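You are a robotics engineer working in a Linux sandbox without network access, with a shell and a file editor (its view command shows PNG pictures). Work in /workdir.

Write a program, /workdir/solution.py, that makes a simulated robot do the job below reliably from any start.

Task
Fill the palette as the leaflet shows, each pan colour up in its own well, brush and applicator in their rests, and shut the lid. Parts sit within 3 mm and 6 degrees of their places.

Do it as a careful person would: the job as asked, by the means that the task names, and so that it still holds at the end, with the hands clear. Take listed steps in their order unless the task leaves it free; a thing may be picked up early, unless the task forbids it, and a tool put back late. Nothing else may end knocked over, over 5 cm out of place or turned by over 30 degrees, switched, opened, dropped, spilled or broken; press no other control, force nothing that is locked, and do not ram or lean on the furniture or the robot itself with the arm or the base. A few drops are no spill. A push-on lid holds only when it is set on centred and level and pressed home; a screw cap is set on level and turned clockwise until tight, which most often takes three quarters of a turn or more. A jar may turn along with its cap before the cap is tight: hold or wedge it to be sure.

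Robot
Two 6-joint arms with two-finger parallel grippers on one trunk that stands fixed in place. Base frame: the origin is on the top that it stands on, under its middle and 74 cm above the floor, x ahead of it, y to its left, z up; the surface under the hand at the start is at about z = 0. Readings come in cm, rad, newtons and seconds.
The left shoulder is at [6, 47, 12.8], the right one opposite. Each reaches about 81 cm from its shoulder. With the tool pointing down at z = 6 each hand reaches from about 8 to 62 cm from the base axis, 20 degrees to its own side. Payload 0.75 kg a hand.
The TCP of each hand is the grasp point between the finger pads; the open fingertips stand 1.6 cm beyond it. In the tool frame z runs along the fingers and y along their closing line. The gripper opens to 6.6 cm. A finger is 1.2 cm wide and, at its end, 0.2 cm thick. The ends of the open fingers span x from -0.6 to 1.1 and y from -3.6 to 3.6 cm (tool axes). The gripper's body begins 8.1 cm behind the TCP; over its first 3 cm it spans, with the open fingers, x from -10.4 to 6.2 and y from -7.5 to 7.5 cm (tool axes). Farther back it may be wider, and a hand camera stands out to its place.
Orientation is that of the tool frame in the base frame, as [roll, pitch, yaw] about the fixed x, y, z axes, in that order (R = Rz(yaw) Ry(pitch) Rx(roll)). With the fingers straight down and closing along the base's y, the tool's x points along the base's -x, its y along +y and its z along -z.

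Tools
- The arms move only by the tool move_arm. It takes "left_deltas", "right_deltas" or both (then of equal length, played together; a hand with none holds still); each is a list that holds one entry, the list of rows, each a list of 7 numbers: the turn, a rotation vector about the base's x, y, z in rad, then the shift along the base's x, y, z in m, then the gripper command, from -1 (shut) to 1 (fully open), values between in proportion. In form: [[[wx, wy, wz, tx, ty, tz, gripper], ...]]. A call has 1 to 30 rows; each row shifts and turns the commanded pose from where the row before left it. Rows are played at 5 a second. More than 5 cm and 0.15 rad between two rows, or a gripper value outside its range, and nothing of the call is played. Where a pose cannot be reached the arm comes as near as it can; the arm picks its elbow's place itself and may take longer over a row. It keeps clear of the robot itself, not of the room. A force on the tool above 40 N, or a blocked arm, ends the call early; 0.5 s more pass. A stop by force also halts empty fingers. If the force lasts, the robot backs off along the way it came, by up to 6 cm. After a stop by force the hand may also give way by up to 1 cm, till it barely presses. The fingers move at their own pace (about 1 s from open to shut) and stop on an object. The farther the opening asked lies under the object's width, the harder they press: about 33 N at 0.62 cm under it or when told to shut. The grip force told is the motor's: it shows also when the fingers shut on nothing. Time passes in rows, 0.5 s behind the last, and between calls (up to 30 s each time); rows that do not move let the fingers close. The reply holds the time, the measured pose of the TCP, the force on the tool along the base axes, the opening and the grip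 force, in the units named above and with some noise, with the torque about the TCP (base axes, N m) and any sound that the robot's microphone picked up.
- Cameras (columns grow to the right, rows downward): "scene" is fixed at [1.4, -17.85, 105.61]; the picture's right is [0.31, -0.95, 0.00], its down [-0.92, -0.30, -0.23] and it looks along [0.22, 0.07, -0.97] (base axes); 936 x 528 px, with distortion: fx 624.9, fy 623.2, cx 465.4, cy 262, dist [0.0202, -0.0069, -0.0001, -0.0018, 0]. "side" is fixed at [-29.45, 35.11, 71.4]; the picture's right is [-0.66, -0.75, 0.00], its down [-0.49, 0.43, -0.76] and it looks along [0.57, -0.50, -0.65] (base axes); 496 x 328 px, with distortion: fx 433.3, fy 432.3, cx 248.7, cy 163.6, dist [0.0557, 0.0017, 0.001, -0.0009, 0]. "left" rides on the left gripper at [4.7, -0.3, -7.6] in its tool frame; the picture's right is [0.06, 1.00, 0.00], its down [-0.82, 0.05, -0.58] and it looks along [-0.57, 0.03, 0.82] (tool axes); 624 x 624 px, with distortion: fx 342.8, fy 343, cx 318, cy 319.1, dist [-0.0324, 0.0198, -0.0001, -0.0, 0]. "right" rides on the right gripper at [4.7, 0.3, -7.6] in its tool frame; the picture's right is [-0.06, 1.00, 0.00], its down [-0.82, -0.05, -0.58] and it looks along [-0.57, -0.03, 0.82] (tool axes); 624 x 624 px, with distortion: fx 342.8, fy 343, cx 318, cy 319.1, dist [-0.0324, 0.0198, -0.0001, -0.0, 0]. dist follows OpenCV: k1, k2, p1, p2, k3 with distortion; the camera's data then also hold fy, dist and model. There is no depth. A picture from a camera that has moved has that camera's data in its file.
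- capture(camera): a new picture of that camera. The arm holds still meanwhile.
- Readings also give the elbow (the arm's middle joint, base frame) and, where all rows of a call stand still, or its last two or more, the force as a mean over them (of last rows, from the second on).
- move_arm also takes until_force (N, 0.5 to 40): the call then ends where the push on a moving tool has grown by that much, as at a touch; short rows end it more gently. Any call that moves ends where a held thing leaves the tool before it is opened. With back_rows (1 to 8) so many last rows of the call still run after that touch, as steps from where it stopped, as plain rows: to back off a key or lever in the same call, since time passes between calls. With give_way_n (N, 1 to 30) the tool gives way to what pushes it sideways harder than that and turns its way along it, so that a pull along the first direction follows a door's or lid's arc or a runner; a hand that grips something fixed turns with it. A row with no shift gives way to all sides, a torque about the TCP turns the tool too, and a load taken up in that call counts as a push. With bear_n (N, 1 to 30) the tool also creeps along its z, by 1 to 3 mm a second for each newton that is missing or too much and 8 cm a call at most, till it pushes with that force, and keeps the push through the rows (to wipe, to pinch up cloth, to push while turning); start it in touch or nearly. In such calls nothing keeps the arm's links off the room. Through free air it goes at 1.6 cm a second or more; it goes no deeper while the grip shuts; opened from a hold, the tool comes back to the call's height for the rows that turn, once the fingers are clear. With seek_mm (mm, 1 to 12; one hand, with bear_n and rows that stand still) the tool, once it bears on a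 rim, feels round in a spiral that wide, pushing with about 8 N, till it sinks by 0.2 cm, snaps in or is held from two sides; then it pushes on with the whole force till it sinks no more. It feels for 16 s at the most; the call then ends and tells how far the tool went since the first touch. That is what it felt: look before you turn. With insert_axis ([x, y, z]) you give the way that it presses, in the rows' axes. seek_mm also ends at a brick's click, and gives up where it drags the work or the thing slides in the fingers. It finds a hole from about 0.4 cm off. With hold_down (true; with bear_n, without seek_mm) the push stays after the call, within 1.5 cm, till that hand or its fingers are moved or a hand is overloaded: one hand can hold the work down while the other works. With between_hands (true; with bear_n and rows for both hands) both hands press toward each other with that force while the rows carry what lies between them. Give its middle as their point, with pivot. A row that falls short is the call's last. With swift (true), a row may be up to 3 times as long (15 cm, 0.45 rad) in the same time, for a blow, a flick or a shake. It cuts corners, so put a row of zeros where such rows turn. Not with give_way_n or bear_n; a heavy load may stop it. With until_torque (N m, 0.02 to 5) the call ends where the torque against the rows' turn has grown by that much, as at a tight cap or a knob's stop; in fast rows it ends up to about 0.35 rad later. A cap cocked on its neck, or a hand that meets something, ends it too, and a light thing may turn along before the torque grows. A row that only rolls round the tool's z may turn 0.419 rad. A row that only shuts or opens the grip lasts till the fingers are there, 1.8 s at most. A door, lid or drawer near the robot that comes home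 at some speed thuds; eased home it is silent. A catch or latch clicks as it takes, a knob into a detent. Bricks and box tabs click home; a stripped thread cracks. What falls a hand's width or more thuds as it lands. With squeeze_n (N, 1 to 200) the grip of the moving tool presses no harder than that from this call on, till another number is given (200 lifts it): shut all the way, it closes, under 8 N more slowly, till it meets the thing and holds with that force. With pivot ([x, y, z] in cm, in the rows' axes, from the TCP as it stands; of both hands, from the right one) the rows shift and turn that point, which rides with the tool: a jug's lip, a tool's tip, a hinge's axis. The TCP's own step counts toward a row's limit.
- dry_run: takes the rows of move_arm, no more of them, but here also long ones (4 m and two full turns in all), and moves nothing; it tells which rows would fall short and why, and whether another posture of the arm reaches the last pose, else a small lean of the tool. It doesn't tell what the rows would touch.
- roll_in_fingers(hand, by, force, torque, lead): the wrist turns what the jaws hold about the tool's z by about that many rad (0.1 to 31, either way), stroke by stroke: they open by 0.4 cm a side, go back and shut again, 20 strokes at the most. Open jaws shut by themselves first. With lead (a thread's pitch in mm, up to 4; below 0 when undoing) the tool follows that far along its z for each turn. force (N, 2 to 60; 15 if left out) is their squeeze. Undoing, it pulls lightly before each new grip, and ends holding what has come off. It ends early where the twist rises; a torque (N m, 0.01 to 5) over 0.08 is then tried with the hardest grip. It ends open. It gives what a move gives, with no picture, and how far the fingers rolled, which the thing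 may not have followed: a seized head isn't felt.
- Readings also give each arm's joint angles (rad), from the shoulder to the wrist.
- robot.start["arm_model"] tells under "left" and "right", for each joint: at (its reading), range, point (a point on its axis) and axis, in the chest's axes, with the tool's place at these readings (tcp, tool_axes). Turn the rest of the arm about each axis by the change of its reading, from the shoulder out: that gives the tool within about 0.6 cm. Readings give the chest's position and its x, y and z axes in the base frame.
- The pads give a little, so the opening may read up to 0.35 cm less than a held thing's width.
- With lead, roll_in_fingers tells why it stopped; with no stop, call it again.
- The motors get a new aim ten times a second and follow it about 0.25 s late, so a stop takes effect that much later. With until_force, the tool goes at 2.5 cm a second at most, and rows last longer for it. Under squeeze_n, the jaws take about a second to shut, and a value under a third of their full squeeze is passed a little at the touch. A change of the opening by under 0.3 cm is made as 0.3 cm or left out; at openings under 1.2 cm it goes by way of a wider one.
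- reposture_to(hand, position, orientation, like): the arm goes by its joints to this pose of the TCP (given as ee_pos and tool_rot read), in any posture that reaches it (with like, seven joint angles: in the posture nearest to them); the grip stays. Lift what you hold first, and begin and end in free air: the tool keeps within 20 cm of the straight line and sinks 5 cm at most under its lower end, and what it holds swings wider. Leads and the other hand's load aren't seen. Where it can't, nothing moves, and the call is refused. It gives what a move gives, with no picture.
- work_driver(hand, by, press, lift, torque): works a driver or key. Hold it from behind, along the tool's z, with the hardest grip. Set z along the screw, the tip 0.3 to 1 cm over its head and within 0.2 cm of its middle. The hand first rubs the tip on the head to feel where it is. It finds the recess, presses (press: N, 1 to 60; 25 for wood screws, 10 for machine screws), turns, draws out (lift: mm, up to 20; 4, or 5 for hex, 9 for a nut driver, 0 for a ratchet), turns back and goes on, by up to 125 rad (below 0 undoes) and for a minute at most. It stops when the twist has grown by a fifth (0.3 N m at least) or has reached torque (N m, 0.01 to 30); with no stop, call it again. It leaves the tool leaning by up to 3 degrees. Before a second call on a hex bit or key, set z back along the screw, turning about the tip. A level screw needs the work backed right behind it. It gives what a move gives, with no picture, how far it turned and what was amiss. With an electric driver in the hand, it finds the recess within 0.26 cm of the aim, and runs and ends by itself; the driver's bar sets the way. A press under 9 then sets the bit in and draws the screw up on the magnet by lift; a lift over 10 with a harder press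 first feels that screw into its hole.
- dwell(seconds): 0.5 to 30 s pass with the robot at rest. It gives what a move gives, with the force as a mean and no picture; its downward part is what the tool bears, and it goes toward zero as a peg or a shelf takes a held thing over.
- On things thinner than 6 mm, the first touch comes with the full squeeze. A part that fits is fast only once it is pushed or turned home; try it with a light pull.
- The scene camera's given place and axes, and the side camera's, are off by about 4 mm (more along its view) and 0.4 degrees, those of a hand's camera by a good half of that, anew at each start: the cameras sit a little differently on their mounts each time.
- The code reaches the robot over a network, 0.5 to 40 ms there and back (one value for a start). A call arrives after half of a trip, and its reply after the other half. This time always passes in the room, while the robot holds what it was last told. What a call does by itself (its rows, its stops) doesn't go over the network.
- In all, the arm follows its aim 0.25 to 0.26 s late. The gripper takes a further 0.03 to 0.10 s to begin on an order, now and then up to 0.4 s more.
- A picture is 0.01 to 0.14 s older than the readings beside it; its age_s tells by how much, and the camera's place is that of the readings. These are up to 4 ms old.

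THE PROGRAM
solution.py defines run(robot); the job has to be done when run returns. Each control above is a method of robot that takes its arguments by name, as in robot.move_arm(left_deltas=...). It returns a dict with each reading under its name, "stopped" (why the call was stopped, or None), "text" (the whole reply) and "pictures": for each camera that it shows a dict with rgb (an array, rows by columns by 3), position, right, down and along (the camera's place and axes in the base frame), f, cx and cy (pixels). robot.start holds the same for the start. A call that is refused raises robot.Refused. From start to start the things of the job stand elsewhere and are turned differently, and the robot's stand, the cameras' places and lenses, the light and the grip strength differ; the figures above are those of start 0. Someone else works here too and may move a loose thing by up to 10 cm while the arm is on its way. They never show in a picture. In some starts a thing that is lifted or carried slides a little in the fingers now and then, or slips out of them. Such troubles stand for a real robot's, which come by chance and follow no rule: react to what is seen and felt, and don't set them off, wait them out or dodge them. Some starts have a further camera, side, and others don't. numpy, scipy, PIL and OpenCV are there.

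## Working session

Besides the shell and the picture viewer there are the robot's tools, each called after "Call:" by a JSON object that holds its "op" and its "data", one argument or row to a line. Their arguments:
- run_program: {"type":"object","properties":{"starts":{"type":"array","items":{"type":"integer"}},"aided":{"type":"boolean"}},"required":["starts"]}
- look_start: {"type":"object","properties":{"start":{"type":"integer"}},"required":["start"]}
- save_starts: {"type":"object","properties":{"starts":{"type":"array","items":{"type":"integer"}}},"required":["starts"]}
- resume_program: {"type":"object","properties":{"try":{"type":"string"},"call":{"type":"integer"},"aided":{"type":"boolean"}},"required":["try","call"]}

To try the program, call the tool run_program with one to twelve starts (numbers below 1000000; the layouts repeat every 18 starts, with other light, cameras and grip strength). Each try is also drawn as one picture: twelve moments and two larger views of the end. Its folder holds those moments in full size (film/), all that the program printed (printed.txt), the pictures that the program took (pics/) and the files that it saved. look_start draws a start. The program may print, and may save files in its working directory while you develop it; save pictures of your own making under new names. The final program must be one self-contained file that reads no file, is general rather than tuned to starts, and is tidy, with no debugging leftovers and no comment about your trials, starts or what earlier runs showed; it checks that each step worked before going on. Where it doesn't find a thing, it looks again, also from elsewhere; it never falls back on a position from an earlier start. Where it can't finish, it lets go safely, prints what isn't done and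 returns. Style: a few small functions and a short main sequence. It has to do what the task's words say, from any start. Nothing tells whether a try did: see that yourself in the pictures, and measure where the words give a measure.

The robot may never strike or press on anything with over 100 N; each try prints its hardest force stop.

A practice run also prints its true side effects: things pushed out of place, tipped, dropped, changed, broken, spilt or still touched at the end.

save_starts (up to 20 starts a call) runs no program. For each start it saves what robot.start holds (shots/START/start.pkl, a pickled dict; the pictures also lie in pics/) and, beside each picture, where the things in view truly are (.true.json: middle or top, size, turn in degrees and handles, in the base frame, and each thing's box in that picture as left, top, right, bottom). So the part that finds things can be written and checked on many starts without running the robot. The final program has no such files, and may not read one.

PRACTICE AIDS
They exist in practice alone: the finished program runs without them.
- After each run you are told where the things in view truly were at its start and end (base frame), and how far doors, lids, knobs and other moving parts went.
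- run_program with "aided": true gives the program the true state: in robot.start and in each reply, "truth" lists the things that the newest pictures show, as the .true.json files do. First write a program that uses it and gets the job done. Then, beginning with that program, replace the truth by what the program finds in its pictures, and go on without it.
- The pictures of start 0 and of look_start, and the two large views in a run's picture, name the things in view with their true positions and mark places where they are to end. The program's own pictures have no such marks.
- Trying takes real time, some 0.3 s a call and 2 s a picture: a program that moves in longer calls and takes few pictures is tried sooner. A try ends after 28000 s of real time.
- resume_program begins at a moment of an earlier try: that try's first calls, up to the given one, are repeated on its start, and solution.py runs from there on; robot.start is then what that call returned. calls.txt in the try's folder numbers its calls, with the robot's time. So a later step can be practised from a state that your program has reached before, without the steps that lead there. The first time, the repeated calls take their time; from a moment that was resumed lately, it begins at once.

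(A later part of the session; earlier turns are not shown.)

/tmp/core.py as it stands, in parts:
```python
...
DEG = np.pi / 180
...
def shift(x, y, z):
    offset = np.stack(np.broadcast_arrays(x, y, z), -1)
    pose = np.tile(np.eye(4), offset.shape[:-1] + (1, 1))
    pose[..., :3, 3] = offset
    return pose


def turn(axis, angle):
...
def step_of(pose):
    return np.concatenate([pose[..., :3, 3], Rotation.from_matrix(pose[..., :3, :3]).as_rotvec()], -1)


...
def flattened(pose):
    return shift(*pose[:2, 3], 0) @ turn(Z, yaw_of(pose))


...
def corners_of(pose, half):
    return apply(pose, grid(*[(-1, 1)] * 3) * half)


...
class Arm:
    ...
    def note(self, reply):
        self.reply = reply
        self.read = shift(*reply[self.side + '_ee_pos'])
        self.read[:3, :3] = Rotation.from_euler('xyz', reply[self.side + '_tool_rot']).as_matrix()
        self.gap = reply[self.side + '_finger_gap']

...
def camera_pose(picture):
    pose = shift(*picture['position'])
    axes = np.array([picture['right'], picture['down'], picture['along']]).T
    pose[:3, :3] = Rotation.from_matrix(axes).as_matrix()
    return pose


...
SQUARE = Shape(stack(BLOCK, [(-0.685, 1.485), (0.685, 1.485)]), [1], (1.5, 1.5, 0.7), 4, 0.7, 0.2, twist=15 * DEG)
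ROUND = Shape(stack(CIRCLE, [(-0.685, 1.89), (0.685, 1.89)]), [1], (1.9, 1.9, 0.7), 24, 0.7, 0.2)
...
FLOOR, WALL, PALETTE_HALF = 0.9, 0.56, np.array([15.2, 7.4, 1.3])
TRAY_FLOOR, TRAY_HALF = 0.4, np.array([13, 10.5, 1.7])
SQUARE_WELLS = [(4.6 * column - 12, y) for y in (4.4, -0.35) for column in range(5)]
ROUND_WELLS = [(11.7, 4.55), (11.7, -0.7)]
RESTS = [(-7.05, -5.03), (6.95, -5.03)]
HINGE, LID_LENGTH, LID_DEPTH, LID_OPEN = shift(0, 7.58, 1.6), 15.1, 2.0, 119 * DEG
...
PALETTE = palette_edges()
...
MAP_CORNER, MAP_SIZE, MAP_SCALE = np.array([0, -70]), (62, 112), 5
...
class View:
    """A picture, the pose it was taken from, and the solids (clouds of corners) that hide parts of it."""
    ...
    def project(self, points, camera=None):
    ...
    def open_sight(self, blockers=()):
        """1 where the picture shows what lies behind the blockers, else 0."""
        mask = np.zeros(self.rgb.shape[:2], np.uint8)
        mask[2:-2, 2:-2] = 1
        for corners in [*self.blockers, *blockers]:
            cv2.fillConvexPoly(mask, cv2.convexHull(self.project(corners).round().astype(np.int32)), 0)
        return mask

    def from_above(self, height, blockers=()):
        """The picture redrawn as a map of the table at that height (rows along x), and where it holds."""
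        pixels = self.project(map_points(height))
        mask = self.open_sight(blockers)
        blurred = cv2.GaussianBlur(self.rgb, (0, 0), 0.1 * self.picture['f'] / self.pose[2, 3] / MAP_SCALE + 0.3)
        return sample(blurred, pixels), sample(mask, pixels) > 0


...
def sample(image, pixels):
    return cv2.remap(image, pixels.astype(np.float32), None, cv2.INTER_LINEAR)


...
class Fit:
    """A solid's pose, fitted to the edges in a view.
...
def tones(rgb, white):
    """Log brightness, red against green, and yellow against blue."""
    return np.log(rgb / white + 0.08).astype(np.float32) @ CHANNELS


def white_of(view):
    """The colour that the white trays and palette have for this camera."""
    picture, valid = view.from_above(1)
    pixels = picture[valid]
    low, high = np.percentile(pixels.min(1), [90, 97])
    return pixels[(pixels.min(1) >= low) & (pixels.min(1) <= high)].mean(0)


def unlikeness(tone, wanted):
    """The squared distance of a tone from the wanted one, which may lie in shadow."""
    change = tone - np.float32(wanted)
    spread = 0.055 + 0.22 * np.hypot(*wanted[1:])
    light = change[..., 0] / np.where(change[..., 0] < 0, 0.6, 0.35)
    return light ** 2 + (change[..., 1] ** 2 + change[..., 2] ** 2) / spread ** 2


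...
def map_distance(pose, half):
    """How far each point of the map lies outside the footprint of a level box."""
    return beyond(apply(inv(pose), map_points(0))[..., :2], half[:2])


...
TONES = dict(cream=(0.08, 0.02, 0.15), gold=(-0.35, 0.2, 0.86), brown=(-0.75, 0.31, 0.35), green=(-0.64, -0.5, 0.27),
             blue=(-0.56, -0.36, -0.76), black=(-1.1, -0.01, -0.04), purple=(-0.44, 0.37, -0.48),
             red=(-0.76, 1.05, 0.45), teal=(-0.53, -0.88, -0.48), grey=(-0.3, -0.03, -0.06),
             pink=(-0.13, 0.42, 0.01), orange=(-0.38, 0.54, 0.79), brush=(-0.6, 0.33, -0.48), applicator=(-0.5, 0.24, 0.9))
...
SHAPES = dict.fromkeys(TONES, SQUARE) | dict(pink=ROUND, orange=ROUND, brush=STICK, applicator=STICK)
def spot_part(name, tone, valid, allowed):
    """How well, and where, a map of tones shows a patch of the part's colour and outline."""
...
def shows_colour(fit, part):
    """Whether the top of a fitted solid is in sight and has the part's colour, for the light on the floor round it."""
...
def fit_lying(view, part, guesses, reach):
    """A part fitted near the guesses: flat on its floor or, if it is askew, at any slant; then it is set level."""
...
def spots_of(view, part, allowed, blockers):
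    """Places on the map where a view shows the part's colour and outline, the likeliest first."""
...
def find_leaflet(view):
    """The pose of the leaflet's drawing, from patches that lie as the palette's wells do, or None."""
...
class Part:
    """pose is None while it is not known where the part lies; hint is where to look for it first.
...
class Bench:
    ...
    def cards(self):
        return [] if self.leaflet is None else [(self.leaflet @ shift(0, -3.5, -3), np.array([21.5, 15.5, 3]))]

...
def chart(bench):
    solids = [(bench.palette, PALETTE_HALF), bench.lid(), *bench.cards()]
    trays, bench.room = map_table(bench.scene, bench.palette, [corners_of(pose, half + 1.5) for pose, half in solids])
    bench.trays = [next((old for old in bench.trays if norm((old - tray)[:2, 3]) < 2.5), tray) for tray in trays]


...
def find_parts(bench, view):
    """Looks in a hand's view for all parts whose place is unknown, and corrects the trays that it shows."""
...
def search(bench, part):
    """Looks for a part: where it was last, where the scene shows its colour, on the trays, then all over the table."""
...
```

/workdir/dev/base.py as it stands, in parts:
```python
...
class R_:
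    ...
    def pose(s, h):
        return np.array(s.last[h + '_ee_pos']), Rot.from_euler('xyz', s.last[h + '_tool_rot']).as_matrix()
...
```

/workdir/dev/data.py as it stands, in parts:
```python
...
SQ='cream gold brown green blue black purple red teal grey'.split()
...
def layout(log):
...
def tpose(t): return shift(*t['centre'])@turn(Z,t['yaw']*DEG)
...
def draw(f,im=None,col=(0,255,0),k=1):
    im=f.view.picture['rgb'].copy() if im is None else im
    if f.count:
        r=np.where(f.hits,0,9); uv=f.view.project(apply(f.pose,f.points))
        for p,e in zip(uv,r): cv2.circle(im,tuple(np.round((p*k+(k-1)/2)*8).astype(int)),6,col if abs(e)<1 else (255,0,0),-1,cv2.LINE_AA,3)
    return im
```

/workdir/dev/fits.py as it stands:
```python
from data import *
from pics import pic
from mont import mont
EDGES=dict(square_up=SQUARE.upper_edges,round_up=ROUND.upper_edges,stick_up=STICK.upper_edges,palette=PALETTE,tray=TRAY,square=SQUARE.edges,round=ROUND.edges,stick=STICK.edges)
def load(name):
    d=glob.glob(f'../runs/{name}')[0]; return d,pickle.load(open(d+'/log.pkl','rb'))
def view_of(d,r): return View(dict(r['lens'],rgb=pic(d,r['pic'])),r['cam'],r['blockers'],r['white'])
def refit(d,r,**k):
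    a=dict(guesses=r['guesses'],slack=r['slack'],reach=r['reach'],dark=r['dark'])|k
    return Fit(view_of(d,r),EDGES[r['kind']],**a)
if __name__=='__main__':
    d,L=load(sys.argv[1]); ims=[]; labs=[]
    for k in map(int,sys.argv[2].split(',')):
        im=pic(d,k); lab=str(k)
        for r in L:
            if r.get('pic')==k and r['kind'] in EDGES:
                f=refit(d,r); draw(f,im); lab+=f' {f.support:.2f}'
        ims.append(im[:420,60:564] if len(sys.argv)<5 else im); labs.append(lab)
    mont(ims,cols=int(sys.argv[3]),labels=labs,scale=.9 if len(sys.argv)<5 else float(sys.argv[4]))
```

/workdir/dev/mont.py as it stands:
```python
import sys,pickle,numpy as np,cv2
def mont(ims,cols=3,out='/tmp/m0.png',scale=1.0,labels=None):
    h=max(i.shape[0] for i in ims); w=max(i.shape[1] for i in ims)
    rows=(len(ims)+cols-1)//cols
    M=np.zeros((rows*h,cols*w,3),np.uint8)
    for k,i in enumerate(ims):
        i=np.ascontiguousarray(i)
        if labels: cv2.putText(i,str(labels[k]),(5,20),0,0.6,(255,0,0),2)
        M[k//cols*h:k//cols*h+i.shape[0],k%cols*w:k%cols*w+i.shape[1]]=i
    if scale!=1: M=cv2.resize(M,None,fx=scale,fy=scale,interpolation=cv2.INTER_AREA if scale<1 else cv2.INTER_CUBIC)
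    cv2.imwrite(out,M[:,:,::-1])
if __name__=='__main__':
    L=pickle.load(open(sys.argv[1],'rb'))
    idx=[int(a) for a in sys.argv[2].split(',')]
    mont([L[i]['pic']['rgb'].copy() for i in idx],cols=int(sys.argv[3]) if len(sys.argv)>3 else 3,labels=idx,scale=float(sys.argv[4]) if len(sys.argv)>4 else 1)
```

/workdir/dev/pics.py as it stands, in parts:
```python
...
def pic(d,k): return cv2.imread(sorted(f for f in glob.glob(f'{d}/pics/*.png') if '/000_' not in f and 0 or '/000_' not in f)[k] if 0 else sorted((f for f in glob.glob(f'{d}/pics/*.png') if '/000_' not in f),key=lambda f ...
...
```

View /tmp/m0.png

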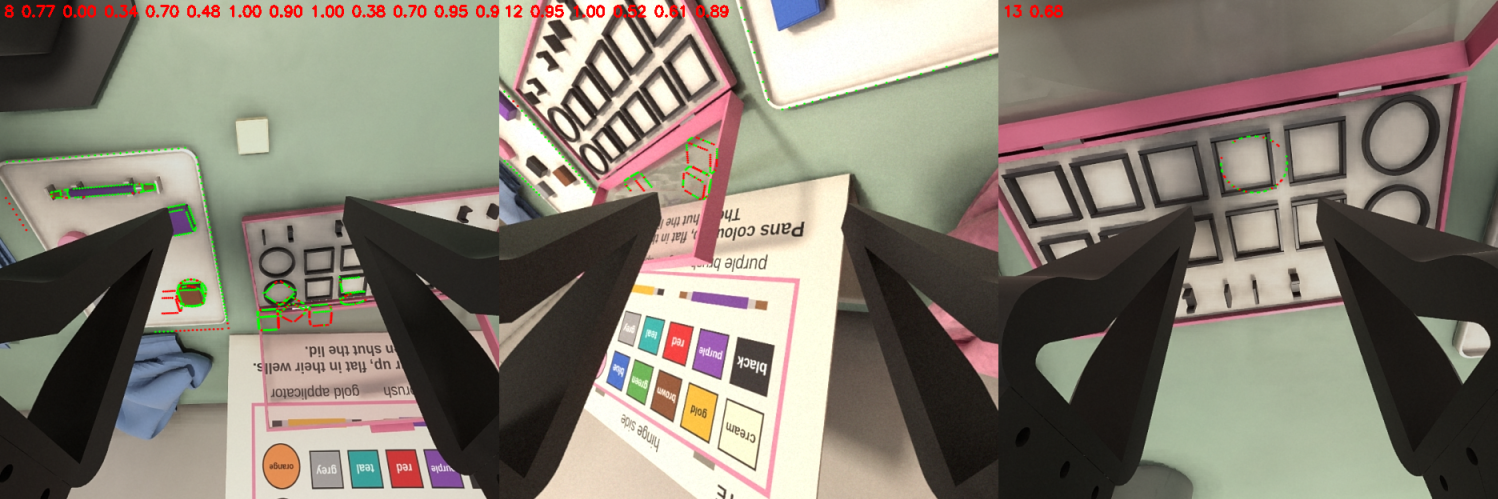

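```bash
cd /workdir; cat dev/data.py dev/pics.py; sed -n 1,40p dev/t14.py; ls shots; python -c "
import json;d=json.load(open('shots/12/pics/000_scene.true.json')) if 0 else None" ; ls shots/18 shots/18/pics
```

```text
import pickle, glob, sys, os, subprocess
import numpy as np
np.set_printoptions(precision=2, suppress=True, linewidth=220)
SQ='cream gold brown green blue black purple red teal grey'.split()
def build():
    src=''.join(open(f).read() for f in sorted(glob.glob('/workdir/src/[a-y]_*.py')))
    open('/tmp/core.py','w').write(src); sys.path.insert(0,'/tmp')
build()
from core import *
def surveys():
    return {int(f.split('start')[1].split('/')[0]):f for f in sorted(glob.glob('/workdir/runs/00[6-9]_start*/log.pkl'))}
def layout(log):
    "named truth from any capture that lists all ten squares"
    out={}
    for r in log:
        tr=r['truth']; sq=[t for t in tr if t['name']=='square colour pan']; rd=[t for t in tr if t['name']=='round blusher pan']
        if len(sq)==10: out.update(zip(SQ,sq))
        if len(rd)==2: out.update(zip(('pink','orange'),rd))
        for t in tr:
            k={'lip brush':'brush','sponge applicator':'applicator','cream colour palette':'palette'}.get(t['name'],t['name'] if 'colour pan' not in t['name'] and 'blusher' not in t['name'] else None)
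            if k: out[k]=t
    return out
def tpose(t): return shift(*t['centre'])@turn(Z,t['yaw']*DEG)
def hand_view(pic,gap,mount=None):
    cam=camera_pose(pic); tool=cam@inv(mount)
    return View(pic,cam,[apply(tool,finger(gap,s,8.3,.13).reshape(-1,3)) for s in (-1,1)])
def draw(f,im=None,col=(0,255,0),k=1):
    im=f.view.picture['rgb'].copy() if im is None else im
    if f.count:
        r=np.where(f.hits,0,9); uv=f.view.project(apply(f.pose,f.points))
        for p,e in zip(uv,r): cv2.circle(im,tuple(np.round((p*k+(k-1)/2)*8).astype(int)),6,col if abs(e)<1 else (255,0,0),-1,cv2.LINE_AA,3)
    return im
import sys,glob,cv2
from mont import mont
def pic(d,k): return cv2.imread(sorted(f for f in glob.glob(f'{d}/pics/*.png') if '/000_' not in f and 0 or '/000_' not in f)[k] if 0 else sorted((f for f in glob.glob(f'{d}/pics/*.png') if '/000_' not in f),key=lambda f:int(f.split('/')[-1].split('_')[0]))[k])[:,:,::-1].copy()
if __name__=='__main__':
  d=glob.glob(f'../runs/{sys.argv[1]}')[0]; ims=[]; labs=[]
  for k in sys.argv[2].split(','):
    im=pic(d,int(k))
    if im.shape[1]>624 and ',' in sys.argv[2]: im=cv2.resize(im,(624,352),interpolation=cv2.INTER_AREA)
    ims.append(im); labs.append(k)
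  mont(ims,cols=int(sys.argv[3]) if len(sys.argv)>3 else min(3,len(ims)),labels=labs,scale=float(sys.argv[4]) if len(sys.argv)>4 else .7)
from fits import *
import json,core
for run in ('019_start4','018_start0','018_start2'):
    d,L=load(run); J=[g for g in sorted(glob.glob(d+'/pics/*.json')) if '/000_' not in g and 'true' not in g]
    V=[View(dict(json.load(open(J[k])),rgb=pic(d,k)),camera_pose(json.load(open(J[k])))) for k in (0,7)]
    # calibrated hand pose: correct by the last palette view
    r=[r for r in L if r['kind']=='palette' and r['pic']==6][0]; 
    class A(Arm):
        def __init__(s,side): s.side=side; s.base=shift(6,47 if side=='left' else -47,12.8)
    m=[m for m in L if m['kind']=='move' and m['side']=='right' and m['offset'].any()][0]
    told=inv(A('right').tool(m['q']-m['offset']))@V[1].pose; V[1].pose=A('right').tool(m['q'])@told
    q=patches_in(V[0])
    for s in (1.1,1.14,1.18,1.22):
        core.LEAFLET_SCALE=s; P=find_leaflet(V[1]); w=V[0].project(apply(P,np.c_[np.array(SQUARE_WELLS)*s,np.zeros(10)]))[5:]
        e=w[:,None]-q; e=e[np.arange(5),norm(e,axis=-1).argmin(1)]
        print(run,s,P[:3,3],np.median(e,0))
0
1
10
11
12
13
14
15
16
17
2
3
4
5
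6
7
8
9ls: cannot access 'shots/18': No such file or directory
ls: cannot access 'shots/18/pics': No such file or directory
```

```bash
cd /workdir; cat > dev/t20.py <<'E'
from fits import *
import json,core,time
class Bn(Bench):
    def __init__(s): s.arms=[]; s.parts=[Part(n) for n in TONES]; s.lid_angle=LID_OPEN; s.trays=[]; s.cradles=[]; s.leaflet=None
def bench_of(run):
    d,L=load(run); J=[g for g in sorted(glob.glob(d+'/pics/*.json')) if '/000_' not in g and 'true' not in g]
    notes=open(d+'/note.txt').read().split('\n'); first=int([l for l in notes if 'MOVE' in l][0].split()[0][1:])
    lf=[l for l in notes if 'leaflet (' in l][0]; k=int(lf.split()[0][1:]); p=[float(x) for x in lf.split('[')[1].split(']')[0].split(',')]
    rs=[r for r in L if r['kind']=='tray' and r['pic']<=first]; rs=list({r['pic']:r for r in rs}.values())
    b=Bn(); b.palette=rs[0]['palette']; lens=json.load(open(J[0])); b.scene=View(dict(lens,rgb=pic(d,0)),camera_pose(lens)); b.scene.white=white_of(b.scene)
    lens=json.load(open(J[k])); b.leaflet=find_leaflet(View(dict(lens,rgb=pic(d,k)),camera_pose(lens))); b.leaflet[:3,3]=p
    chart(b); T=layout([r for r in L if r.get('truth') and r['pic']<=first][::-1])
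    return d,L,b,rs,T
if __name__=='__main__':
  tot=np.zeros(3,int)
  for run in sys.argv[1:]:
    d,L,b,rs,T=bench_of(run); out=''
    if 'cream' not in T:
        import re
        T0=json.load(open(f"../shots/{int(run.split('start')[1])%18}/pics/000_scene.true.json")) if 0 else None; print(run,'no names'); continue
    for r in rs:
        v=view_of(d,r)
        for p in b.parts: p.pose=None
        b.cradles=[]; find_parts(b,v); mask=v.open_sight()
        for p in b.parts:
            if p.name not in T: continue
            c=np.array(T[p.name]['centre']); uv=v.project(corners_of(tpose(T[p.name]),p.shape.half))
            vis=sample(mask,uv[None]).all() and norm((v.pose@shift(0,-8,25))[:2,3]-c[:2])<18
            if p.pose is None:
                if vis: tot[1]+=1; out+=f" miss:{r['pic']}:{p.name}"
            elif norm(p.pose[:2,3]-c[:2])>2: tot[2]+=1; out+=f" FALSE:{r['pic']}:{p.name}"
            else: tot[0]+=1
    sp={p.name:[round(float(norm(s[:2,3]-T[p.name]['centre'][:2]))) for s in spots_of(b.scene,p,b.room>0,[corners_of(*c) for c in b.cards()])] if 'bench' not in core.spots_of.__code__.co_varnames else [round(float(norm(s[:2,3]-T[p.name]['centre'][:2]))) for s in spots_of(b,b.scene,p,b.room>0)] for p in b.parts if p.name in T}
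    print(run,out,'| scene',{k:v for k,v in sp.items() if not v or v[0]>2})
  print(tot)
E
time dev/pd t20.py 023_start6 023_start9 023_start10 023_start11 023_start12 023_start13 022_start3 022_start4 022_start5
```

```text
023_start6  FALSE:11:pink | scene {}
023_start9  | scene {}
023_start10  miss:15:cream miss:16:teal miss:17:cream | scene {}
023_start11  | scene {'applicator': [10, 11, 12]}
023_start12  miss:8:cream FALSE:8:pink FALSE:10:pink | scene {}
023_start13  FALSE:9:pink | scene {}
022_start3  FALSE:10:pink | scene {'gold': [11, 1, 10]}
022_start4  | scene {}
022_start5  miss:8:brown miss:8:purple miss:12:brown | scene {}
[187   7   5]
real	2m9.956s
user	2m8.927s
sys	0m1.115s
```

```bash
cd /workdir; cat > dev/t21.py <<'E'
from t20 import *
ims=[];labs=[]
for a in sys.argv[1:]:
    run,k,name=a.split(':'); d,L,b,rs,T=bench_of(run); r=[r for r in rs if r['pic']==int(k)][0]; v=view_of(d,r); p=Part(name)
    picture,valid=v.from_above(2*p.shape.half[2]+TRAY_FLOOR); c=np.array(T[name]['centre'])
    light=cv2.morphologyEx((picture/v.white).max(-1),cv2.MORPH_CLOSE,np.ones((5*MAP_SCALE,)*2)); tone=tones(picture,v.white*np.maximum(light,.4)[...,None])
    i,j=((c[:2]-MAP_CORNER)*MAP_SCALE).astype(int); near=map_distance(tpose(T[name]),(0,0))<2
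    f=fit_lying(v,p,tpose(T[name]),1.0)
    print(a,'white',v.white,'rgb',picture[i,j],'light %.2f'%light[i,j],'tone',tone[i,j],'around',tone[i+14,j],'unl %.1f %.1f'%(unlikeness(tone[i,j],TONES[name]),unlikeness(tone[i+14,j],TONES[name])),'score %.2f'%spot_part(name,tone,valid,near)[0],'fit %.2f'%f.support,f.count and shows_colour(f,p),'room',b.room[i,j])
    u,w=v.project(c[None])[0].astype(int); im=np.pad(draw(f),((80,80),(80,80),(0,0)))[w:w+160,u:u+160]; ims.append(cv2.resize(im,None,fx=2,fy=2)); labs.append(a[9:])
mont(ims,cols=4,labels=labs,scale=1)
E
dev/pd t21.py 023_start12:8:cream 023_start10:15:cream 023_start10:17:cream 023_start10:16:teal 022_start5:8:brown 022_start5:8:purple 022_start5:12:brown
```

```text
023_start12:8:cream white [229.43 219.98 203.77] rgb [219.03 223.96 201.16] light 1.02 tone [ 0.04 -0.06 -0.  ] around [ 0.01 -0.13  0.  ] unl 3.7 5.5 score 0.16 fit 0.91 False room 12.276902
023_start10:15:cream white [203.83 181.33 166.1 ] rgb [244.2  221.88 177.71] light 1.22 tone [ 0.03 -0.02  0.11] around [ 0.06 -0.03 -0.02] unl 0.4 4.1 score 0.72 fit 0.52 True room 15.218916
023_start10:17:cream white [203.83 181.33 166.1 ] rgb [245.89 223.56 179.57] light 1.24 tone [ 0.02 -0.02  0.11] around [ 0.05 -0.04 -0.03] unl 0.4 4.5 score 0.70 fit 0.64 True room 15.218916
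023_start10:16:teal white [212.41 192.57 175.93] rgb [ 55.03 136.7  131.15] light 1.03 tone [-0.53 -0.84 -0.46] around [-0.03 -0.   -0.01] unl 0.0 15.2 score 0.97 fit 0.59 True room 15.03938
022_start5:8:brown white [197.99 181.5  163.42] rgb [106.    66.32  48.59] light 0.90 tone [-0.67  0.33  0.33] around [-0.1  -0.14 -0.01] unl 0.1 16.9 score 0.83 fit 0.68 True room 11.398142
022_start5:8:purple white [197.99 181.5  163.42] rgb [101.38  59.72 117.99] light 0.98 tone [-0.53  0.37 -0.49] around [ 0.06 -0.   -0.02] unl 0.0 12.0 score 0.93 fit 0.68 True room 15.1813965
022_start5:12:brown white [197.99 181.5  163.42] rgb [164.15  81.62  98.28] light 0.91 tone [-0.28  0.55  0.02] around [-0.01 -0.15 -0.02] unl 8.4 18.5 score 0.09 fit 0.61 False room 11.398142
```

View /tmp/m0.png

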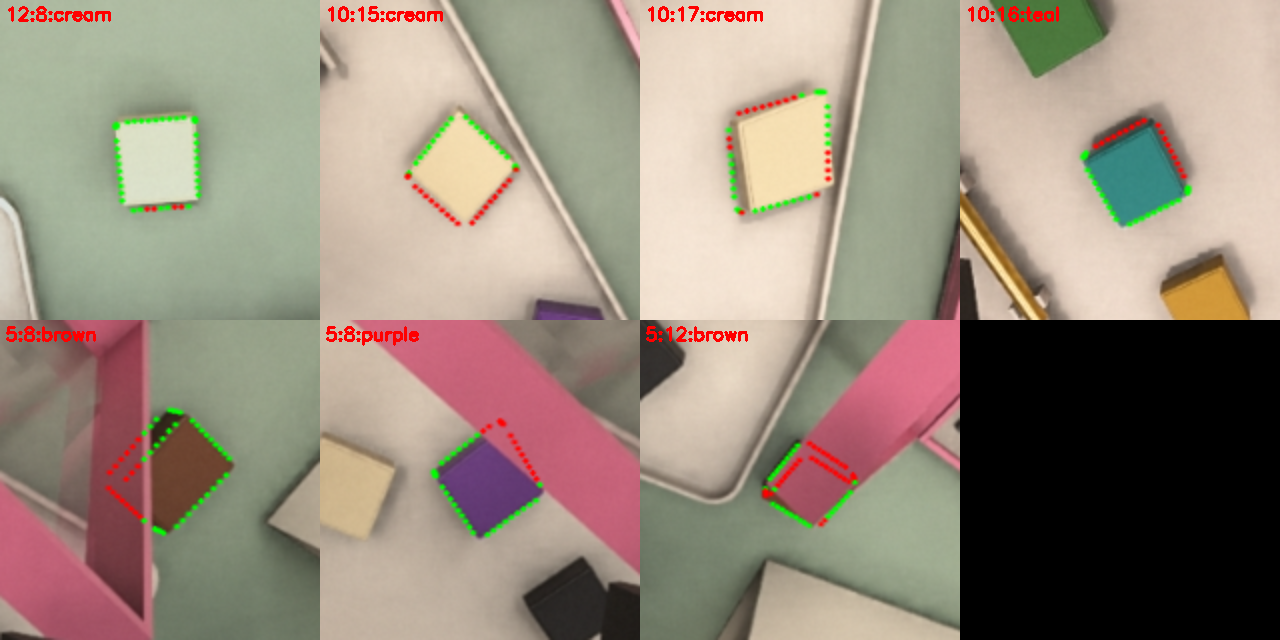

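```bash
cd /workdir; for r in 023_start11 022_start5 023_start6; do grep -B3 -A6 "sight_part SETBACK" runs/$r/note.txt | cut -c1-130 | grep -v "survey\|pick SET"; echo; done; cat > dev/t22.py <<'E'
from fits import *
import collections
S=collections.defaultdict(list)
for run in sys.argv[1:]:
    d,L=load(run); notes={int(l.split()[0][1:]):l for l in open(d+'/note.txt') if ' sight sup' in l}
    for r in L:
        if r['kind'] in EDGES and r.get('pic') in notes and r['kind'] not in('palette','tray'):
            f=refit(d,r); ok=shows_colour(f,Part(r['part'])); S[r['part']].append(f.support)
            if not ok or f.support<.7: print(run,r['pic'],r['part'],r['kind'],'%.2f'%f.support,ok)
print({k:(len(v),np.percentile(v,[0,10,50]).round(2).tolist()) for k,v in S.items()})
E
dev/pd t22.py 023_start6 023_start9 023_start10 023_start11 023_start12 023_start13 022_start3 022_start4 022_start5
```

```text
p10    70s found ['cream', 'gold', 'brown', 'green', 'blue', 'black', 'purple', 'red', 'teal', 'grey', 'pink', 'orange', 'brush', 
p10    70s MOVE cream right tilt -10 cost 2.0 home 0.0s
p11    76s    sight sup 1.00/44 [-0.67 -0.03 -0.13]
p12    78s    sight_part SETBACK the cream was no longer where it had been
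p14    89s found ['cream', 'gold', 'brown', 'green', 'blue', 'black', 'purple', 'red', 'teal', 'grey', 'pink', 'orange', 'brush', 
p14    89s MOVE cream right tilt -10 cost 2.0 home 0.0s
p15    92s    sight sup 1.00/44 [-0.65  0.01 -0.11]
p16    94s    sight sup 1.00/44 [-0.63 -0.02 -0.09]

p12    85s found ['cream', 'gold', 'brown', 'green', 'blue', 'black', 'purple', 'red', 'teal', 'grey', 'pink', 'orange', 'brush', 
p12    85s MOVE cream right tilt -20 cost 3.5 home 0.0s
p13    90s    sight sup 1.00/36 [ 0.2  -0.11 -0.26]
p14    92s    sight_part SETBACK the cream was no longer where it had been
p16   104s found ['cream', 'gold', 'brown', 'green', 'blue', 'black', 'purple', 'red', 'teal', 'grey', 'pink', 'orange', 'brush', 
p16   104s MOVE cream right tilt -10 cost 2.2 home 0.0s
p17   108s    sight sup 1.00/29 [ 0.26 -0.01 -0.2 ]
p18   111s    sight sup 0.97/28 [ 0.22 -0.06 -0.21]

p86   634s    palette sup 0.80/164 [ 0.04 -0.08  0.08  0.13 -0.13 -0.31]
p86   634s    SEAT pink sup 0.90/38 True mine [-0.01 -0.02  0.06] true [-0.05 -0.07 -0.  ] tilt 0 yaw -44
p86   636s MOVE orange left tilt 20 cost 4.8 home 0.1s
p87   644s    sight_part SETBACK the orange was no longer where it had been
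p89   654s found ['orange', 'brush', 'applicator']
p89   654s MOVE orange left tilt 20 cost 4.7 home 0.1s
p90   658s    sight sup 1.00/78 [-0.62  0.   -0.12]
p91   660s    sight sup 1.00/78 [-0.61 -0.15 -0.17]
--
p102   747s    load sup 0.82/82 [0.54 0.01 1.18] pitch -10.2 gap 0.81
p102   751s       reach err [0.02 0.22 0.23] F [1.0, 8.1, 19.7]
p102   756s MOVE applicator right tilt 20 cost 6.1 home 0.0s
p103   766s    sight_part SETBACK the applicator was no longer where it had been
p105   781s found []
p106   786s found ['applicator']
p106   786s MOVE applicator right tilt 20 cost 5.8 home 0.0s
p107   799s    sight sup 0.81/88 [-0.72  0.1  -0.06]

023_start6 52 black square_up 0.81 False
023_start6 96 brush stick 0.67 True
023_start9 59 red square_up 0.67 True
023_start9 83 brush stick 0.69 True
023_start11 75 applicator stick 0.69 True
023_start12 13 pink round_up 0.68 False
023_start12 14 pink round_up 0.64 False
023_start12 71 grey square_up 0.90 False
023_start12 91 brush stick 0.68 True
022_start3 80 brush stick 0.63 True
022_start4 64 black square_up 0.62 True
{'cream': (20, [0.7, 0.95, 1.0]), 'gold': (22, [0.75, 0.85, 1.0]), 'brown': (20, [0.77, 0.86, 1.0]), 'green': (30, [0.8, 0.89, 1.0]), 'blue': (30, [0.73, 0.93, 1.0]), 'black': (24, [0.62, 0.81, 1.0]), 'purple': (18, [0.89, 0.95, 1.0]), 'red': (28, [0.67, 0.79, 1.0]), 'teal': (24, [0.75, 0.87, 1.0]), 'grey': (22, [0.77, 0.82, 0.93]), 'pink': (20, [0.64, 0.9, 1.0]), 'orange': (28, [0.88, 0.96, 1.0]), 'brush': (18, [0.63, 0.68, 0.76]), 'applicator': (24, [0.69, 0.75, 0.81])}
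```

```bash
cd /workdir; grep -A12 "p81 .*MOVE orange" runs/023_start10/note.txt | cut -c1-170; grep -A22 "p74 .*MOVE pink" runs/023_start12/note.txt | cut -c1-170; cat > dev/t17.py <<'E'
from fits import *
ims=[];labs=[]
for a in sys.argv[1:]:
    run,ks=a.split(':'); d,L=load(run)
    for k in map(int,ks.split(',')):
        im=pic(d,k); big=cv2.resize(im,None,fx=1.6,fy=1.6,interpolation=cv2.INTER_CUBIC)
        for r in L:
            if r.get('pic')==k and r['kind'] in EDGES and r['kind'] not in('palette','tray') and os.environ.get('D'): draw(refit(d,r),big,k=1.6)
        ims.append(big[250:610,320:690]); labs.append(run[9:]+':'+str(k))
mont(ims,cols=4,labels=labs,scale=1)
E
D=1 dev/pd t17.py 023_start10:84,85,86,78 023_start12:78,80,81,68 023_start6:49,103 023_start9:92 023_start13:79
```

```text
p81   634s MOVE orange right tilt 0 cost 1.7 home 0.1s
p82   643s    sight sup 0.97/62 [ 0.02 -0.73  0.07]
p83   645s    sight sup 1.00/64 [-0.01 -0.67  0.07]
p83   648s       reach err [-0.14 -0.13 -0.19] F [-1.4, -0.4, 1.3]
p83   649s       crept [-0.03  0.08  0.06] F [-0.5, 2.1, 1.9] shortfall [-0.17  3.69  4.87 -0.46 -5.46 -0.1 ]
p84   658s    load sup 0.97/62 [ 0.47 -0.01  1.64] pitch 0.1 gap 3.62
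p84   658s    palette sup 0.86/197 [ 0.11  0.14 -0.12  0.87 -1.96 -0.28] mine [-0.19  0.08  7.26] true [-0.41 -0.02  7.7 ] tilt 1 yaw -14
p85   660s    load sup 1.00/64 [ 0.48 -0.01  1.63] pitch 0.1 gap 3.62
p85   660s    palette sup 0.82/113 [-0.01 -0.04 -0.01 -0.   -0.04  0.23] mine [ 0.19 -0.08  1.48] true [ 0.18 -0.15  1.9 ] tilt 1 yaw -14
p85   668s       circled [ 0.04 -0.04  0.05] F [3.6, 4.6, 0.0]
p85   669s       stirred [-0.01  0.04 -0.08] F [-0.6, -1.6, 7.7]
p86   672s    palette sup 0.85/121 [ 0.01 -0.08  0.02 -0.06  0.04 -0.25]
p86   672s    SEAT orange sup 0.97/37 True mine [-0.02  0.17 -0.02] true [-0.01 -0.04  0.3 ] tilt 11 yaw -14
p74   588s MOVE pink right tilt -10 cost 2.4 home 0.1s
p75   591s    sight sup 1.00/56 [ 0.08 -0.18 -0.09]
p76   592s    sight sup 0.97/62 [ 0.05 -0.17 -0.21]
p76   596s       reach err [-0.19 -0.01 -0.07] F [0.9, -0.1, 2.2]
p76   596s       crept [-0.15  0.   -0.11] F [-1.0, -0.6, 1.7] shortfall [-0.89 -5.59  4.07 -3.27  0.61  1.37]
p77   604s    load sup 0.98/63 [ 0.29 -0.01  1.53] pitch -10.3 gap 3.63
p77   604s    palette sup 0.97/190 [ 0.06 -0.07  0.1  -1.56  0.95  0.14] mine [ 0.1  -1.29  7.66] true [ 0.2 -1.2  7.6] tilt 0 yaw 12
p78   606s    load sup 0.98/63 [ 0.29 -0.01  1.53] pitch -10.5 gap 3.63
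p78   606s    palette sup 0.92/163 [ 0.01 -0.1  -0.03  0.04 -0.01  0.11] mine [ 0.01 -0.13  1.48] true [ 0.05 -0.29  1.4 ] tilt 1 yaw 12
p78   614s       circled [0.09 0.1  0.23] F [3.0, 3.3, 2.0]
p78   616s       stirred [0.1  0.1  0.22] F [-3.2, -0.7, 15.0]
p79   617s    load sup 0.81/52 [ 0.29 -0.01  1.46] pitch -10.1 gap 3.63
p79   617s    palette sup 0.90/160 [-0.06 -0.01  0.01  0.06 -0.02 -0.04] mine [-0.06  0.02  1.74] true [-0.03  0.02  1.7 ] tilt 3 yaw 13
p79   625s       circled [0.16 0.16 0.27] F [-5.8, -2.3, 4.5]
p79   626s       stirred [0.17 0.17 0.25] F [-2.2, 0.2, 12.6]
p80   628s    load sup 0.92/59 [ 0.2  -0.01  1.4 ] pitch -10.7 gap 3.63
p80   628s    palette sup 0.93/163 [-0.11  0.04  0.01  0.05 -0.02  0.07] mine [ 0.04 -0.01  1.76] true [ 0.15 -0.19  1.7 ] tilt 5 yaw 10
p80   635s       circled [0.11 0.16 0.28] F [-5.2, -3.2, 5.6]
p80   637s       stirred [0.12 0.16 0.26] F [-3.7, -2.9, 14.0]
p81   640s    palette sup 0.91/163 [-0.08 -0.3  -0.06  0.02 -0.02 -0.73]
p81   640s    SEAT pink sup 0.68/27 True mine [0.02 0.17 0.03] true [-0.03  0.12  0.3 ] tilt 11 yaw 8
p81   642s MOVE orange left tilt 0 cost 4.9 [18. -6.] 2.0s
p82   658s    sight sup 0.98/63 [ 0.03 -0.03 -0.12]
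```

View /tmp/m0.png

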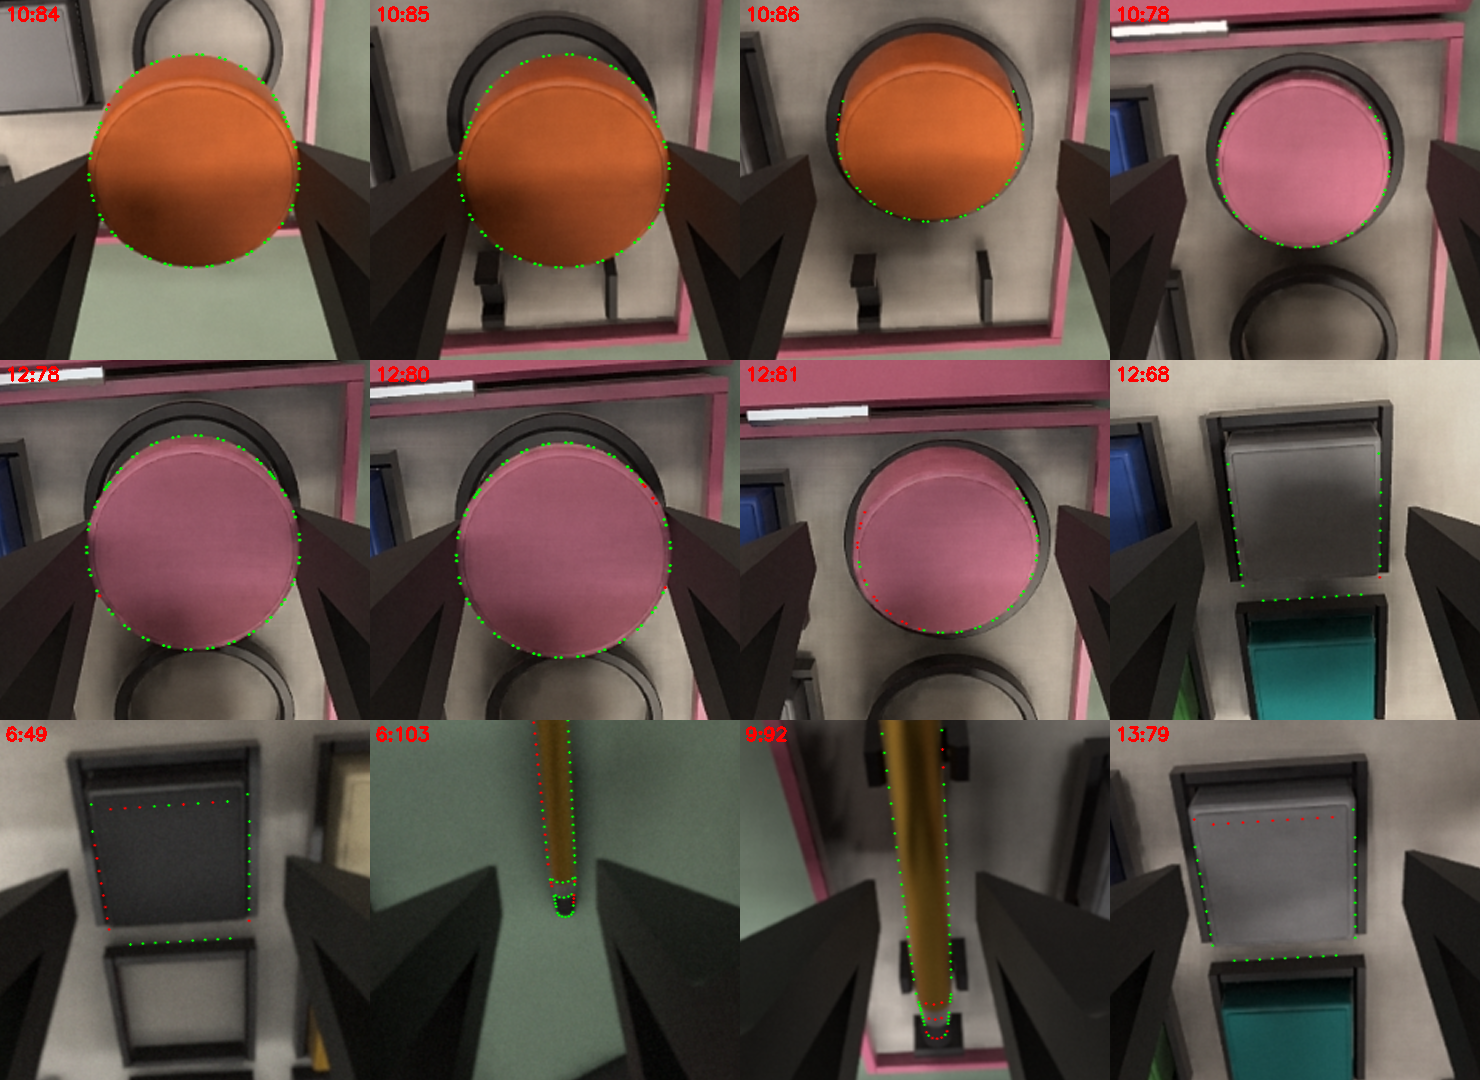

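```bash
cd /workdir; cat > dev/t23.py <<'E'
from fits import *
import core,re,multiprocessing as mp
ORDER=dict(zip(SQ,SQUARE_WELLS))|dict(pink=ROUND_WELLS[0],orange=ROUND_WELLS[1],brush=RESTS[0],applicator=RESTS[1])
def home(n): return shift(*ORDER[n],FLOOR+SHAPES[n].seat)
def true_rel(r,n,pose):
    kind={SQUARE:'square',ROUND:'round'}.get(SHAPES[n],n); T=r['truth']
    c=[t for t in T if kind in t['name']]; p=[t for t in T if t['name']=='cream colour palette']
    if not c or not p: return None
    t=min(c,key=lambda t:norm(np.array(t['centre'])-pose[:3,3])); p=p[0]
    return (inv(shift(*p['centre'][:2],0)@turn(Z,p['yaw']*DEG)@shift(0,.13,.1)@home(n))@shift(*t['centre']))[:3,3],t['tilt']
def one(run):
    d,L=load(run); out=[]; by={}
    for r in L:
        if 'pic' in r: by.setdefault(r['pic'],[]).append(r)
    for k,rs in by.items():
        pal=[r for r in rs if r['kind']=='palette']; ld=[r for r in rs if r['kind'] in('square','round','stick')]
        if not(pal and ld and pal[0]['slack'][0]==2 and k+1 in by): continue
        p2=[r for r in by[k+1] if r['kind']=='palette']; l2=[r for r in by[k+1] if r['kind'] in('square','round','stick')]
        if not(p2 and l2): continue
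        n=pal[0]['part']; ld2=max(l2,key=lambda r:r['support'])['pose']; tr=true_rel(p2[0],n,ld2)
        if tr is None: continue
        P1=p2[0]['palette']; v1,v2=view_of(d,pal[0]),view_of(d,p2[0]); res=[]
        c=(P1@home(n))[:3,3]; lev=flattened(P1); lev=shift(*(c-(lev@home(n))[:3,3])[:2],0)@lev
        for s1,s2 in VAR:
            P=P1 if s1 is None else Fit(v1,PALETTE,lev,s1,14,True).pose
            f=Fit(v2,PALETTE,P,s2,12,True); res.append((inv(f.pose@home(n))@ld2)[:3,3]-tr[0])
        out.append((run,k,n,np.array(res),step_of(inv(lev)@P1)[3:5]/DEG,c[2]-home(n)[2,3]))
    return out
F=[.5,.5,.08,.003,.003,.03]
VAR=[(None,F),([2,2,.3,.012,.012,.07],F),([2,2,.15,.005,.005,.07],F),([2,2,.05,.002,.002,.07],F),([2,2,.15,.005,.005,.07],[.5,.5,.03,.002,.002,.03]),([2,2,.15,.005,.005,.07],[.5,.5,.2,.003,.003,.03])]
if __name__=='__main__':
    R=sum(mp.Pool(2).map(one,sys.argv[1:]),[]); pickle.dump(R,open('/tmp/r23.pkl','wb'))
    E=np.array([r[3] for r in R]); print(len(R))
    for i,v in enumerate(VAR): print(v,'mean',E[:,i].mean(0),'std',E[:,i].std(0),'max',np.abs(E[:,i]).max(0))
    print('tilt',np.std([r[4] for r in R],0),'z',np.mean([r[5] for r in R]),np.std([r[5] for r in R]))
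    for r in R:
        if abs(r[3][0,2])>.2: print(r[:3],r[3][:,2],r[4],r[5].round(2))
E
time dev/pd t23.py 023_start6 023_start9 023_start10 023_start11 023_start12 023_start13 022_start3 022_start4 022_start5
```

```text
141
(None, [0.5, 0.5, 0.08, 0.003, 0.003, 0.03]) mean [ 0.02  0.06 -0.1 ] std [0.4  0.08 0.12] max [4.67 0.23 0.47]
([2, 2, 0.3, 0.012, 0.012, 0.07], [0.5, 0.5, 0.08, 0.003, 0.003, 0.03]) mean [ 0.02  0.07 -0.11] std [0.4  0.08 0.11] max [4.67 0.23 0.47]
([2, 2, 0.15, 0.005, 0.005, 0.07], [0.5, 0.5, 0.08, 0.003, 0.003, 0.03]) mean [ 0.02  0.07 -0.11] std [0.4  0.08 0.11] max [4.67 0.23 0.48]
([2, 2, 0.05, 0.002, 0.002, 0.07], [0.5, 0.5, 0.08, 0.003, 0.003, 0.03]) mean [ 0.02  0.07 -0.11] std [0.4  0.08 0.11] max [4.67 0.23 0.48]
([2, 2, 0.15, 0.005, 0.005, 0.07], [0.5, 0.5, 0.03, 0.002, 0.002, 0.03]) mean [ 0.02  0.07 -0.11] std [0.4  0.08 0.11] max [4.67 0.23 0.48]
([2, 2, 0.15, 0.005, 0.005, 0.07], [0.5, 0.5, 0.2, 0.003, 0.003, 0.03]) mean [ 0.02  0.07 -0.11] std [0.4  0.08 0.11] max [4.67 0.23 0.48]
tilt [0.59 0.37] z 0.01379282117271318 0.078550090545492
('023_start6', 47, 'black') [-0.2  -0.2  -0.2  -0.2  -0.22 -0.2 ] [-0.1   0.04] 0.13
('023_start6', 97, 'brush') [-0.23 -0.29 -0.33 -0.35 -0.33 -0.33] [1.19 0.23] -0.05
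('023_start9', 65, 'teal') [-0.46 -0.46 -0.45 -0.46 -0.46 -0.45] [1.06 0.86] 0.05
('023_start9', 85, 'brush') [-0.21 -0.24 -0.27 -0.28 -0.27 -0.27] [0.87 0.31] 0.04
('023_start10', 46, 'blue') [-0.47 -0.47 -0.48 -0.48 -0.48 -0.48] [-1.01  0.21] -0.1
('023_start10', 84, 'orange') [-0.42 -0.35 -0.17 -0.13 -0.18 -0.17] [-0.76 -1.33] 0.2
('023_start10', 89, 'brush') [-0.25 -0.24 -0.25 -0.25 -0.25 -0.24] [0.04 0.1 ] 0.1
('023_start10', 94, 'applicator') [-0.28 -0.32 -0.32 -0.32 -0.35 -0.32] [0.56 0.13] 0.02
('023_start12', 46, 'black') [-0.2  -0.21 -0.22 -0.22 -0.21 -0.22] [0.64 0.09] 0.1
('023_start12', 87, 'orange') [-0.32 -0.31 -0.29 -0.27 -0.29 -0.29] [ 0.05 -0.62] 0.22
('023_start13', 72, 'teal') [-0.3  -0.3  -0.29 -0.28 -0.3  -0.29] [-0.79  0.39] 0.11
('023_start13', 98, 'brush') [-0.32 -0.38 -0.37 -0.36 -0.37 -0.37] [0.61 0.87] -0.04
('023_start13', 103, 'applicator') [-0.39 -0.4  -0.42 -0.42 -0.38 -0.42] [0.21 0.03] 0.07
('022_start3', 81, 'brush') [-0.2  -0.21 -0.18 -0.2  -0.18 -0.18] [0.64 0.04] -0.06
('022_start3', 92, 'applicator') [-0.29 -0.3  -0.36 -0.39 -0.35 -0.37] [ 0.67 -0.46] -0.12
('022_start4', 26, 'brown') [-0.42 -0.42 -0.43 -0.43 -0.44 -0.43] [-0.5  -0.18] 0.0
('022_start4', 57, 'black') [-0.23 -0.23 -0.23 -0.23 -0.24 -0.23] [0.49 0.02] 0.02
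('022_start4', 60, 'black') [-0.39 -0.39 -0.4  -0.41 -0.4  -0.4 ] [ 0.22 -0.32] -0.11
('022_start4', 140, 'brush') [-0.22 -0.24 -0.26 -0.27 -0.25 -0.26] [ 0.26 -0.33] -0.07
('022_start4', 145, 'applicator') [-0.43 -0.4  -0.38 -0.37 -0.38 -0.38] [-0.27  0.35] 0.06
('022_start5', 91, 'brush') [-0.36 -0.39 -0.38 -0.38 -0.39 -0.39] [0.7 0.8] 0.07
real	0m36.604s
user	1m9.045s
sys	0m1.397s
```

```bash
cd /workdir; cat > dev/hov.py <<'E'
import sys,re,numpy as np
np.set_printoptions(precision=2,suppress=True,linewidth=200)
E=[];C=[];H=[]
for r in sys.argv[1:]:
    for l in open(f'/workdir/runs/{r}/note.txt'):
        if 'MOVE' in l: n=l.split()[3]; tilt=l.split()[6]
        m=re.search(r'palette sup.*mine \[(.*)\] true \[(.*)\] tilt',l)
        if m:
            a,b=(np.array(x.split(),float) for x in m.groups())
            if a[2]<3:
                E.append(a-b)
                if abs(a-b)[2]>.2: print(r,l.split()[0],n,tilt,a-b)
        m=re.search(r'crept \[(.*?)\]',l)
        if m: C.append(np.array(m[1].split(),float))
print('hover err',np.mean(E,0),np.std(E,0),len(E)); print('crept',np.mean(C,0),np.std(C,0),np.abs(C).max(0))
E
python dev/hov.py 023_start{6,9,10,11,12,13}; grep -A11 "MOVE gold right\|MOVE blue right" runs/023_start13/note.txt | cut -c1-160
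```

```text
023_start6 p98 brush 0 [ 0.07  0.13 -0.23]
023_start10 p47 blue -20 [-0.08  0.07 -0.27]
023_start10 p85 orange 0 [ 0.01  0.07 -0.42]
023_start12 p88 orange 0 [-0.01  0.05 -0.32]
023_start13 p73 teal 0 [ 0.23  0.1  -0.3 ]
hover err [-0.01  0.08 -0.07] [0.07 0.07 0.09] 95
crept [-0.04  0.   -0.04] [0.09 0.08 0.13] [0.43 0.26 0.59]
p25   171s MOVE gold right tilt -20 cost 3.1 home 0.0s
p26   177s    sight sup 1.00/36 [-0.05  0.5  -0.1 ]
p27   178s    sight sup 1.00/36 [-0.07  0.51 -0.17]
p27   181s       reach err [-0.13 -0.11  0.01] F [0.7, 0.0, 2.1]
p27   182s       crept [-0.12 -0.03 -0.19] F [-2.6, -2.3, 1.7] shortfall [-0.53 -0.59  5.54  2.15 -3.84 -0.29]
p28   191s    load sup 0.97/35 [ 0.39 -0.02  1.31] pitch -20.0 gap 2.92
p28   191s    palette sup 0.96/319 [-0.01 -0.05  0.06 -0.28 -0.16 -0.1 ] mine [ 0.15 -2.37  6.94] true [ 0.12 -2.35  7.  ] tilt 0 yaw 0
p29   193s    load sup 0.83/30 [ 0.38 -0.02  1.32] pitch -19.9 gap 2.92
p29   193s    palette sup 0.87/169 [ 0.02  0.01 -0.02  0.04 -0.02  0.04] mine [0.2  0.12 1.38] true [0.13 0.15 1.5 ] tilt 0 yaw 0
p29   200s       circled [-0.06 -0.03  0.4 ] F [4.6, 3.2, 2.1]
p29   201s       stirred [-0.05 -0.01  0.39] F [-8.0, -6.5, 14.4]
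p30   206s    palette sup 0.88/222 [-0.    0.    0.02  0.1   0.   -0.  ]
--
p38   276s MOVE blue right tilt -30 cost 4.8 home 0.0s
p39   282s    sight sup 0.98/43 [-0.05  0.62 -0.2 ]
p40   284s    sight sup 1.00/36 [-0.07  0.57 -0.23]
p40   286s       reach err [ 0.06 -0.15 -0.14] F [0.0, -0.3, 2.1]
p40   287s       crept [-0.01 -0.18 -0.3 ] F [-3.7, -5.0, 1.6] shortfall [-0.74 -1.11  9.72  3.   -4.99 -1.97]
p41   296s    load sup 0.67/24 [ 0.46 -0.01  1.43] pitch -29.8 gap 2.92
p41   296s    palette sup 0.90/283 [-0.01  0.   -0.04 -0.26 -0.22 -0.33] mine [-0.07 -3.24  6.53] true [-0.11 -3.25  6.6 ] tilt 1 yaw -1
p42   299s    load sup 0.67/24 [ 0.46 -0.01  1.43] pitch -29.6 gap 2.92
p42   299s    palette sup 0.82/164 [0.01 0.01 0.01 0.09 0.11 0.07] mine [0.22 0.04 1.19] true [ 0.22 -0.03  1.2 ] tilt 1 yaw 0
p42   306s       circled [-0.11 -0.06  0.38] F [3.1, 3.2, 6.4]
p42   307s       stirred [-0.11 -0.05  0.39] F [-1.7, -3.0, 15.6]
p43   311s    palette sup 0.84/215 [ 0.03 -0.01 -0.    0.04  0.07  0.03]
```

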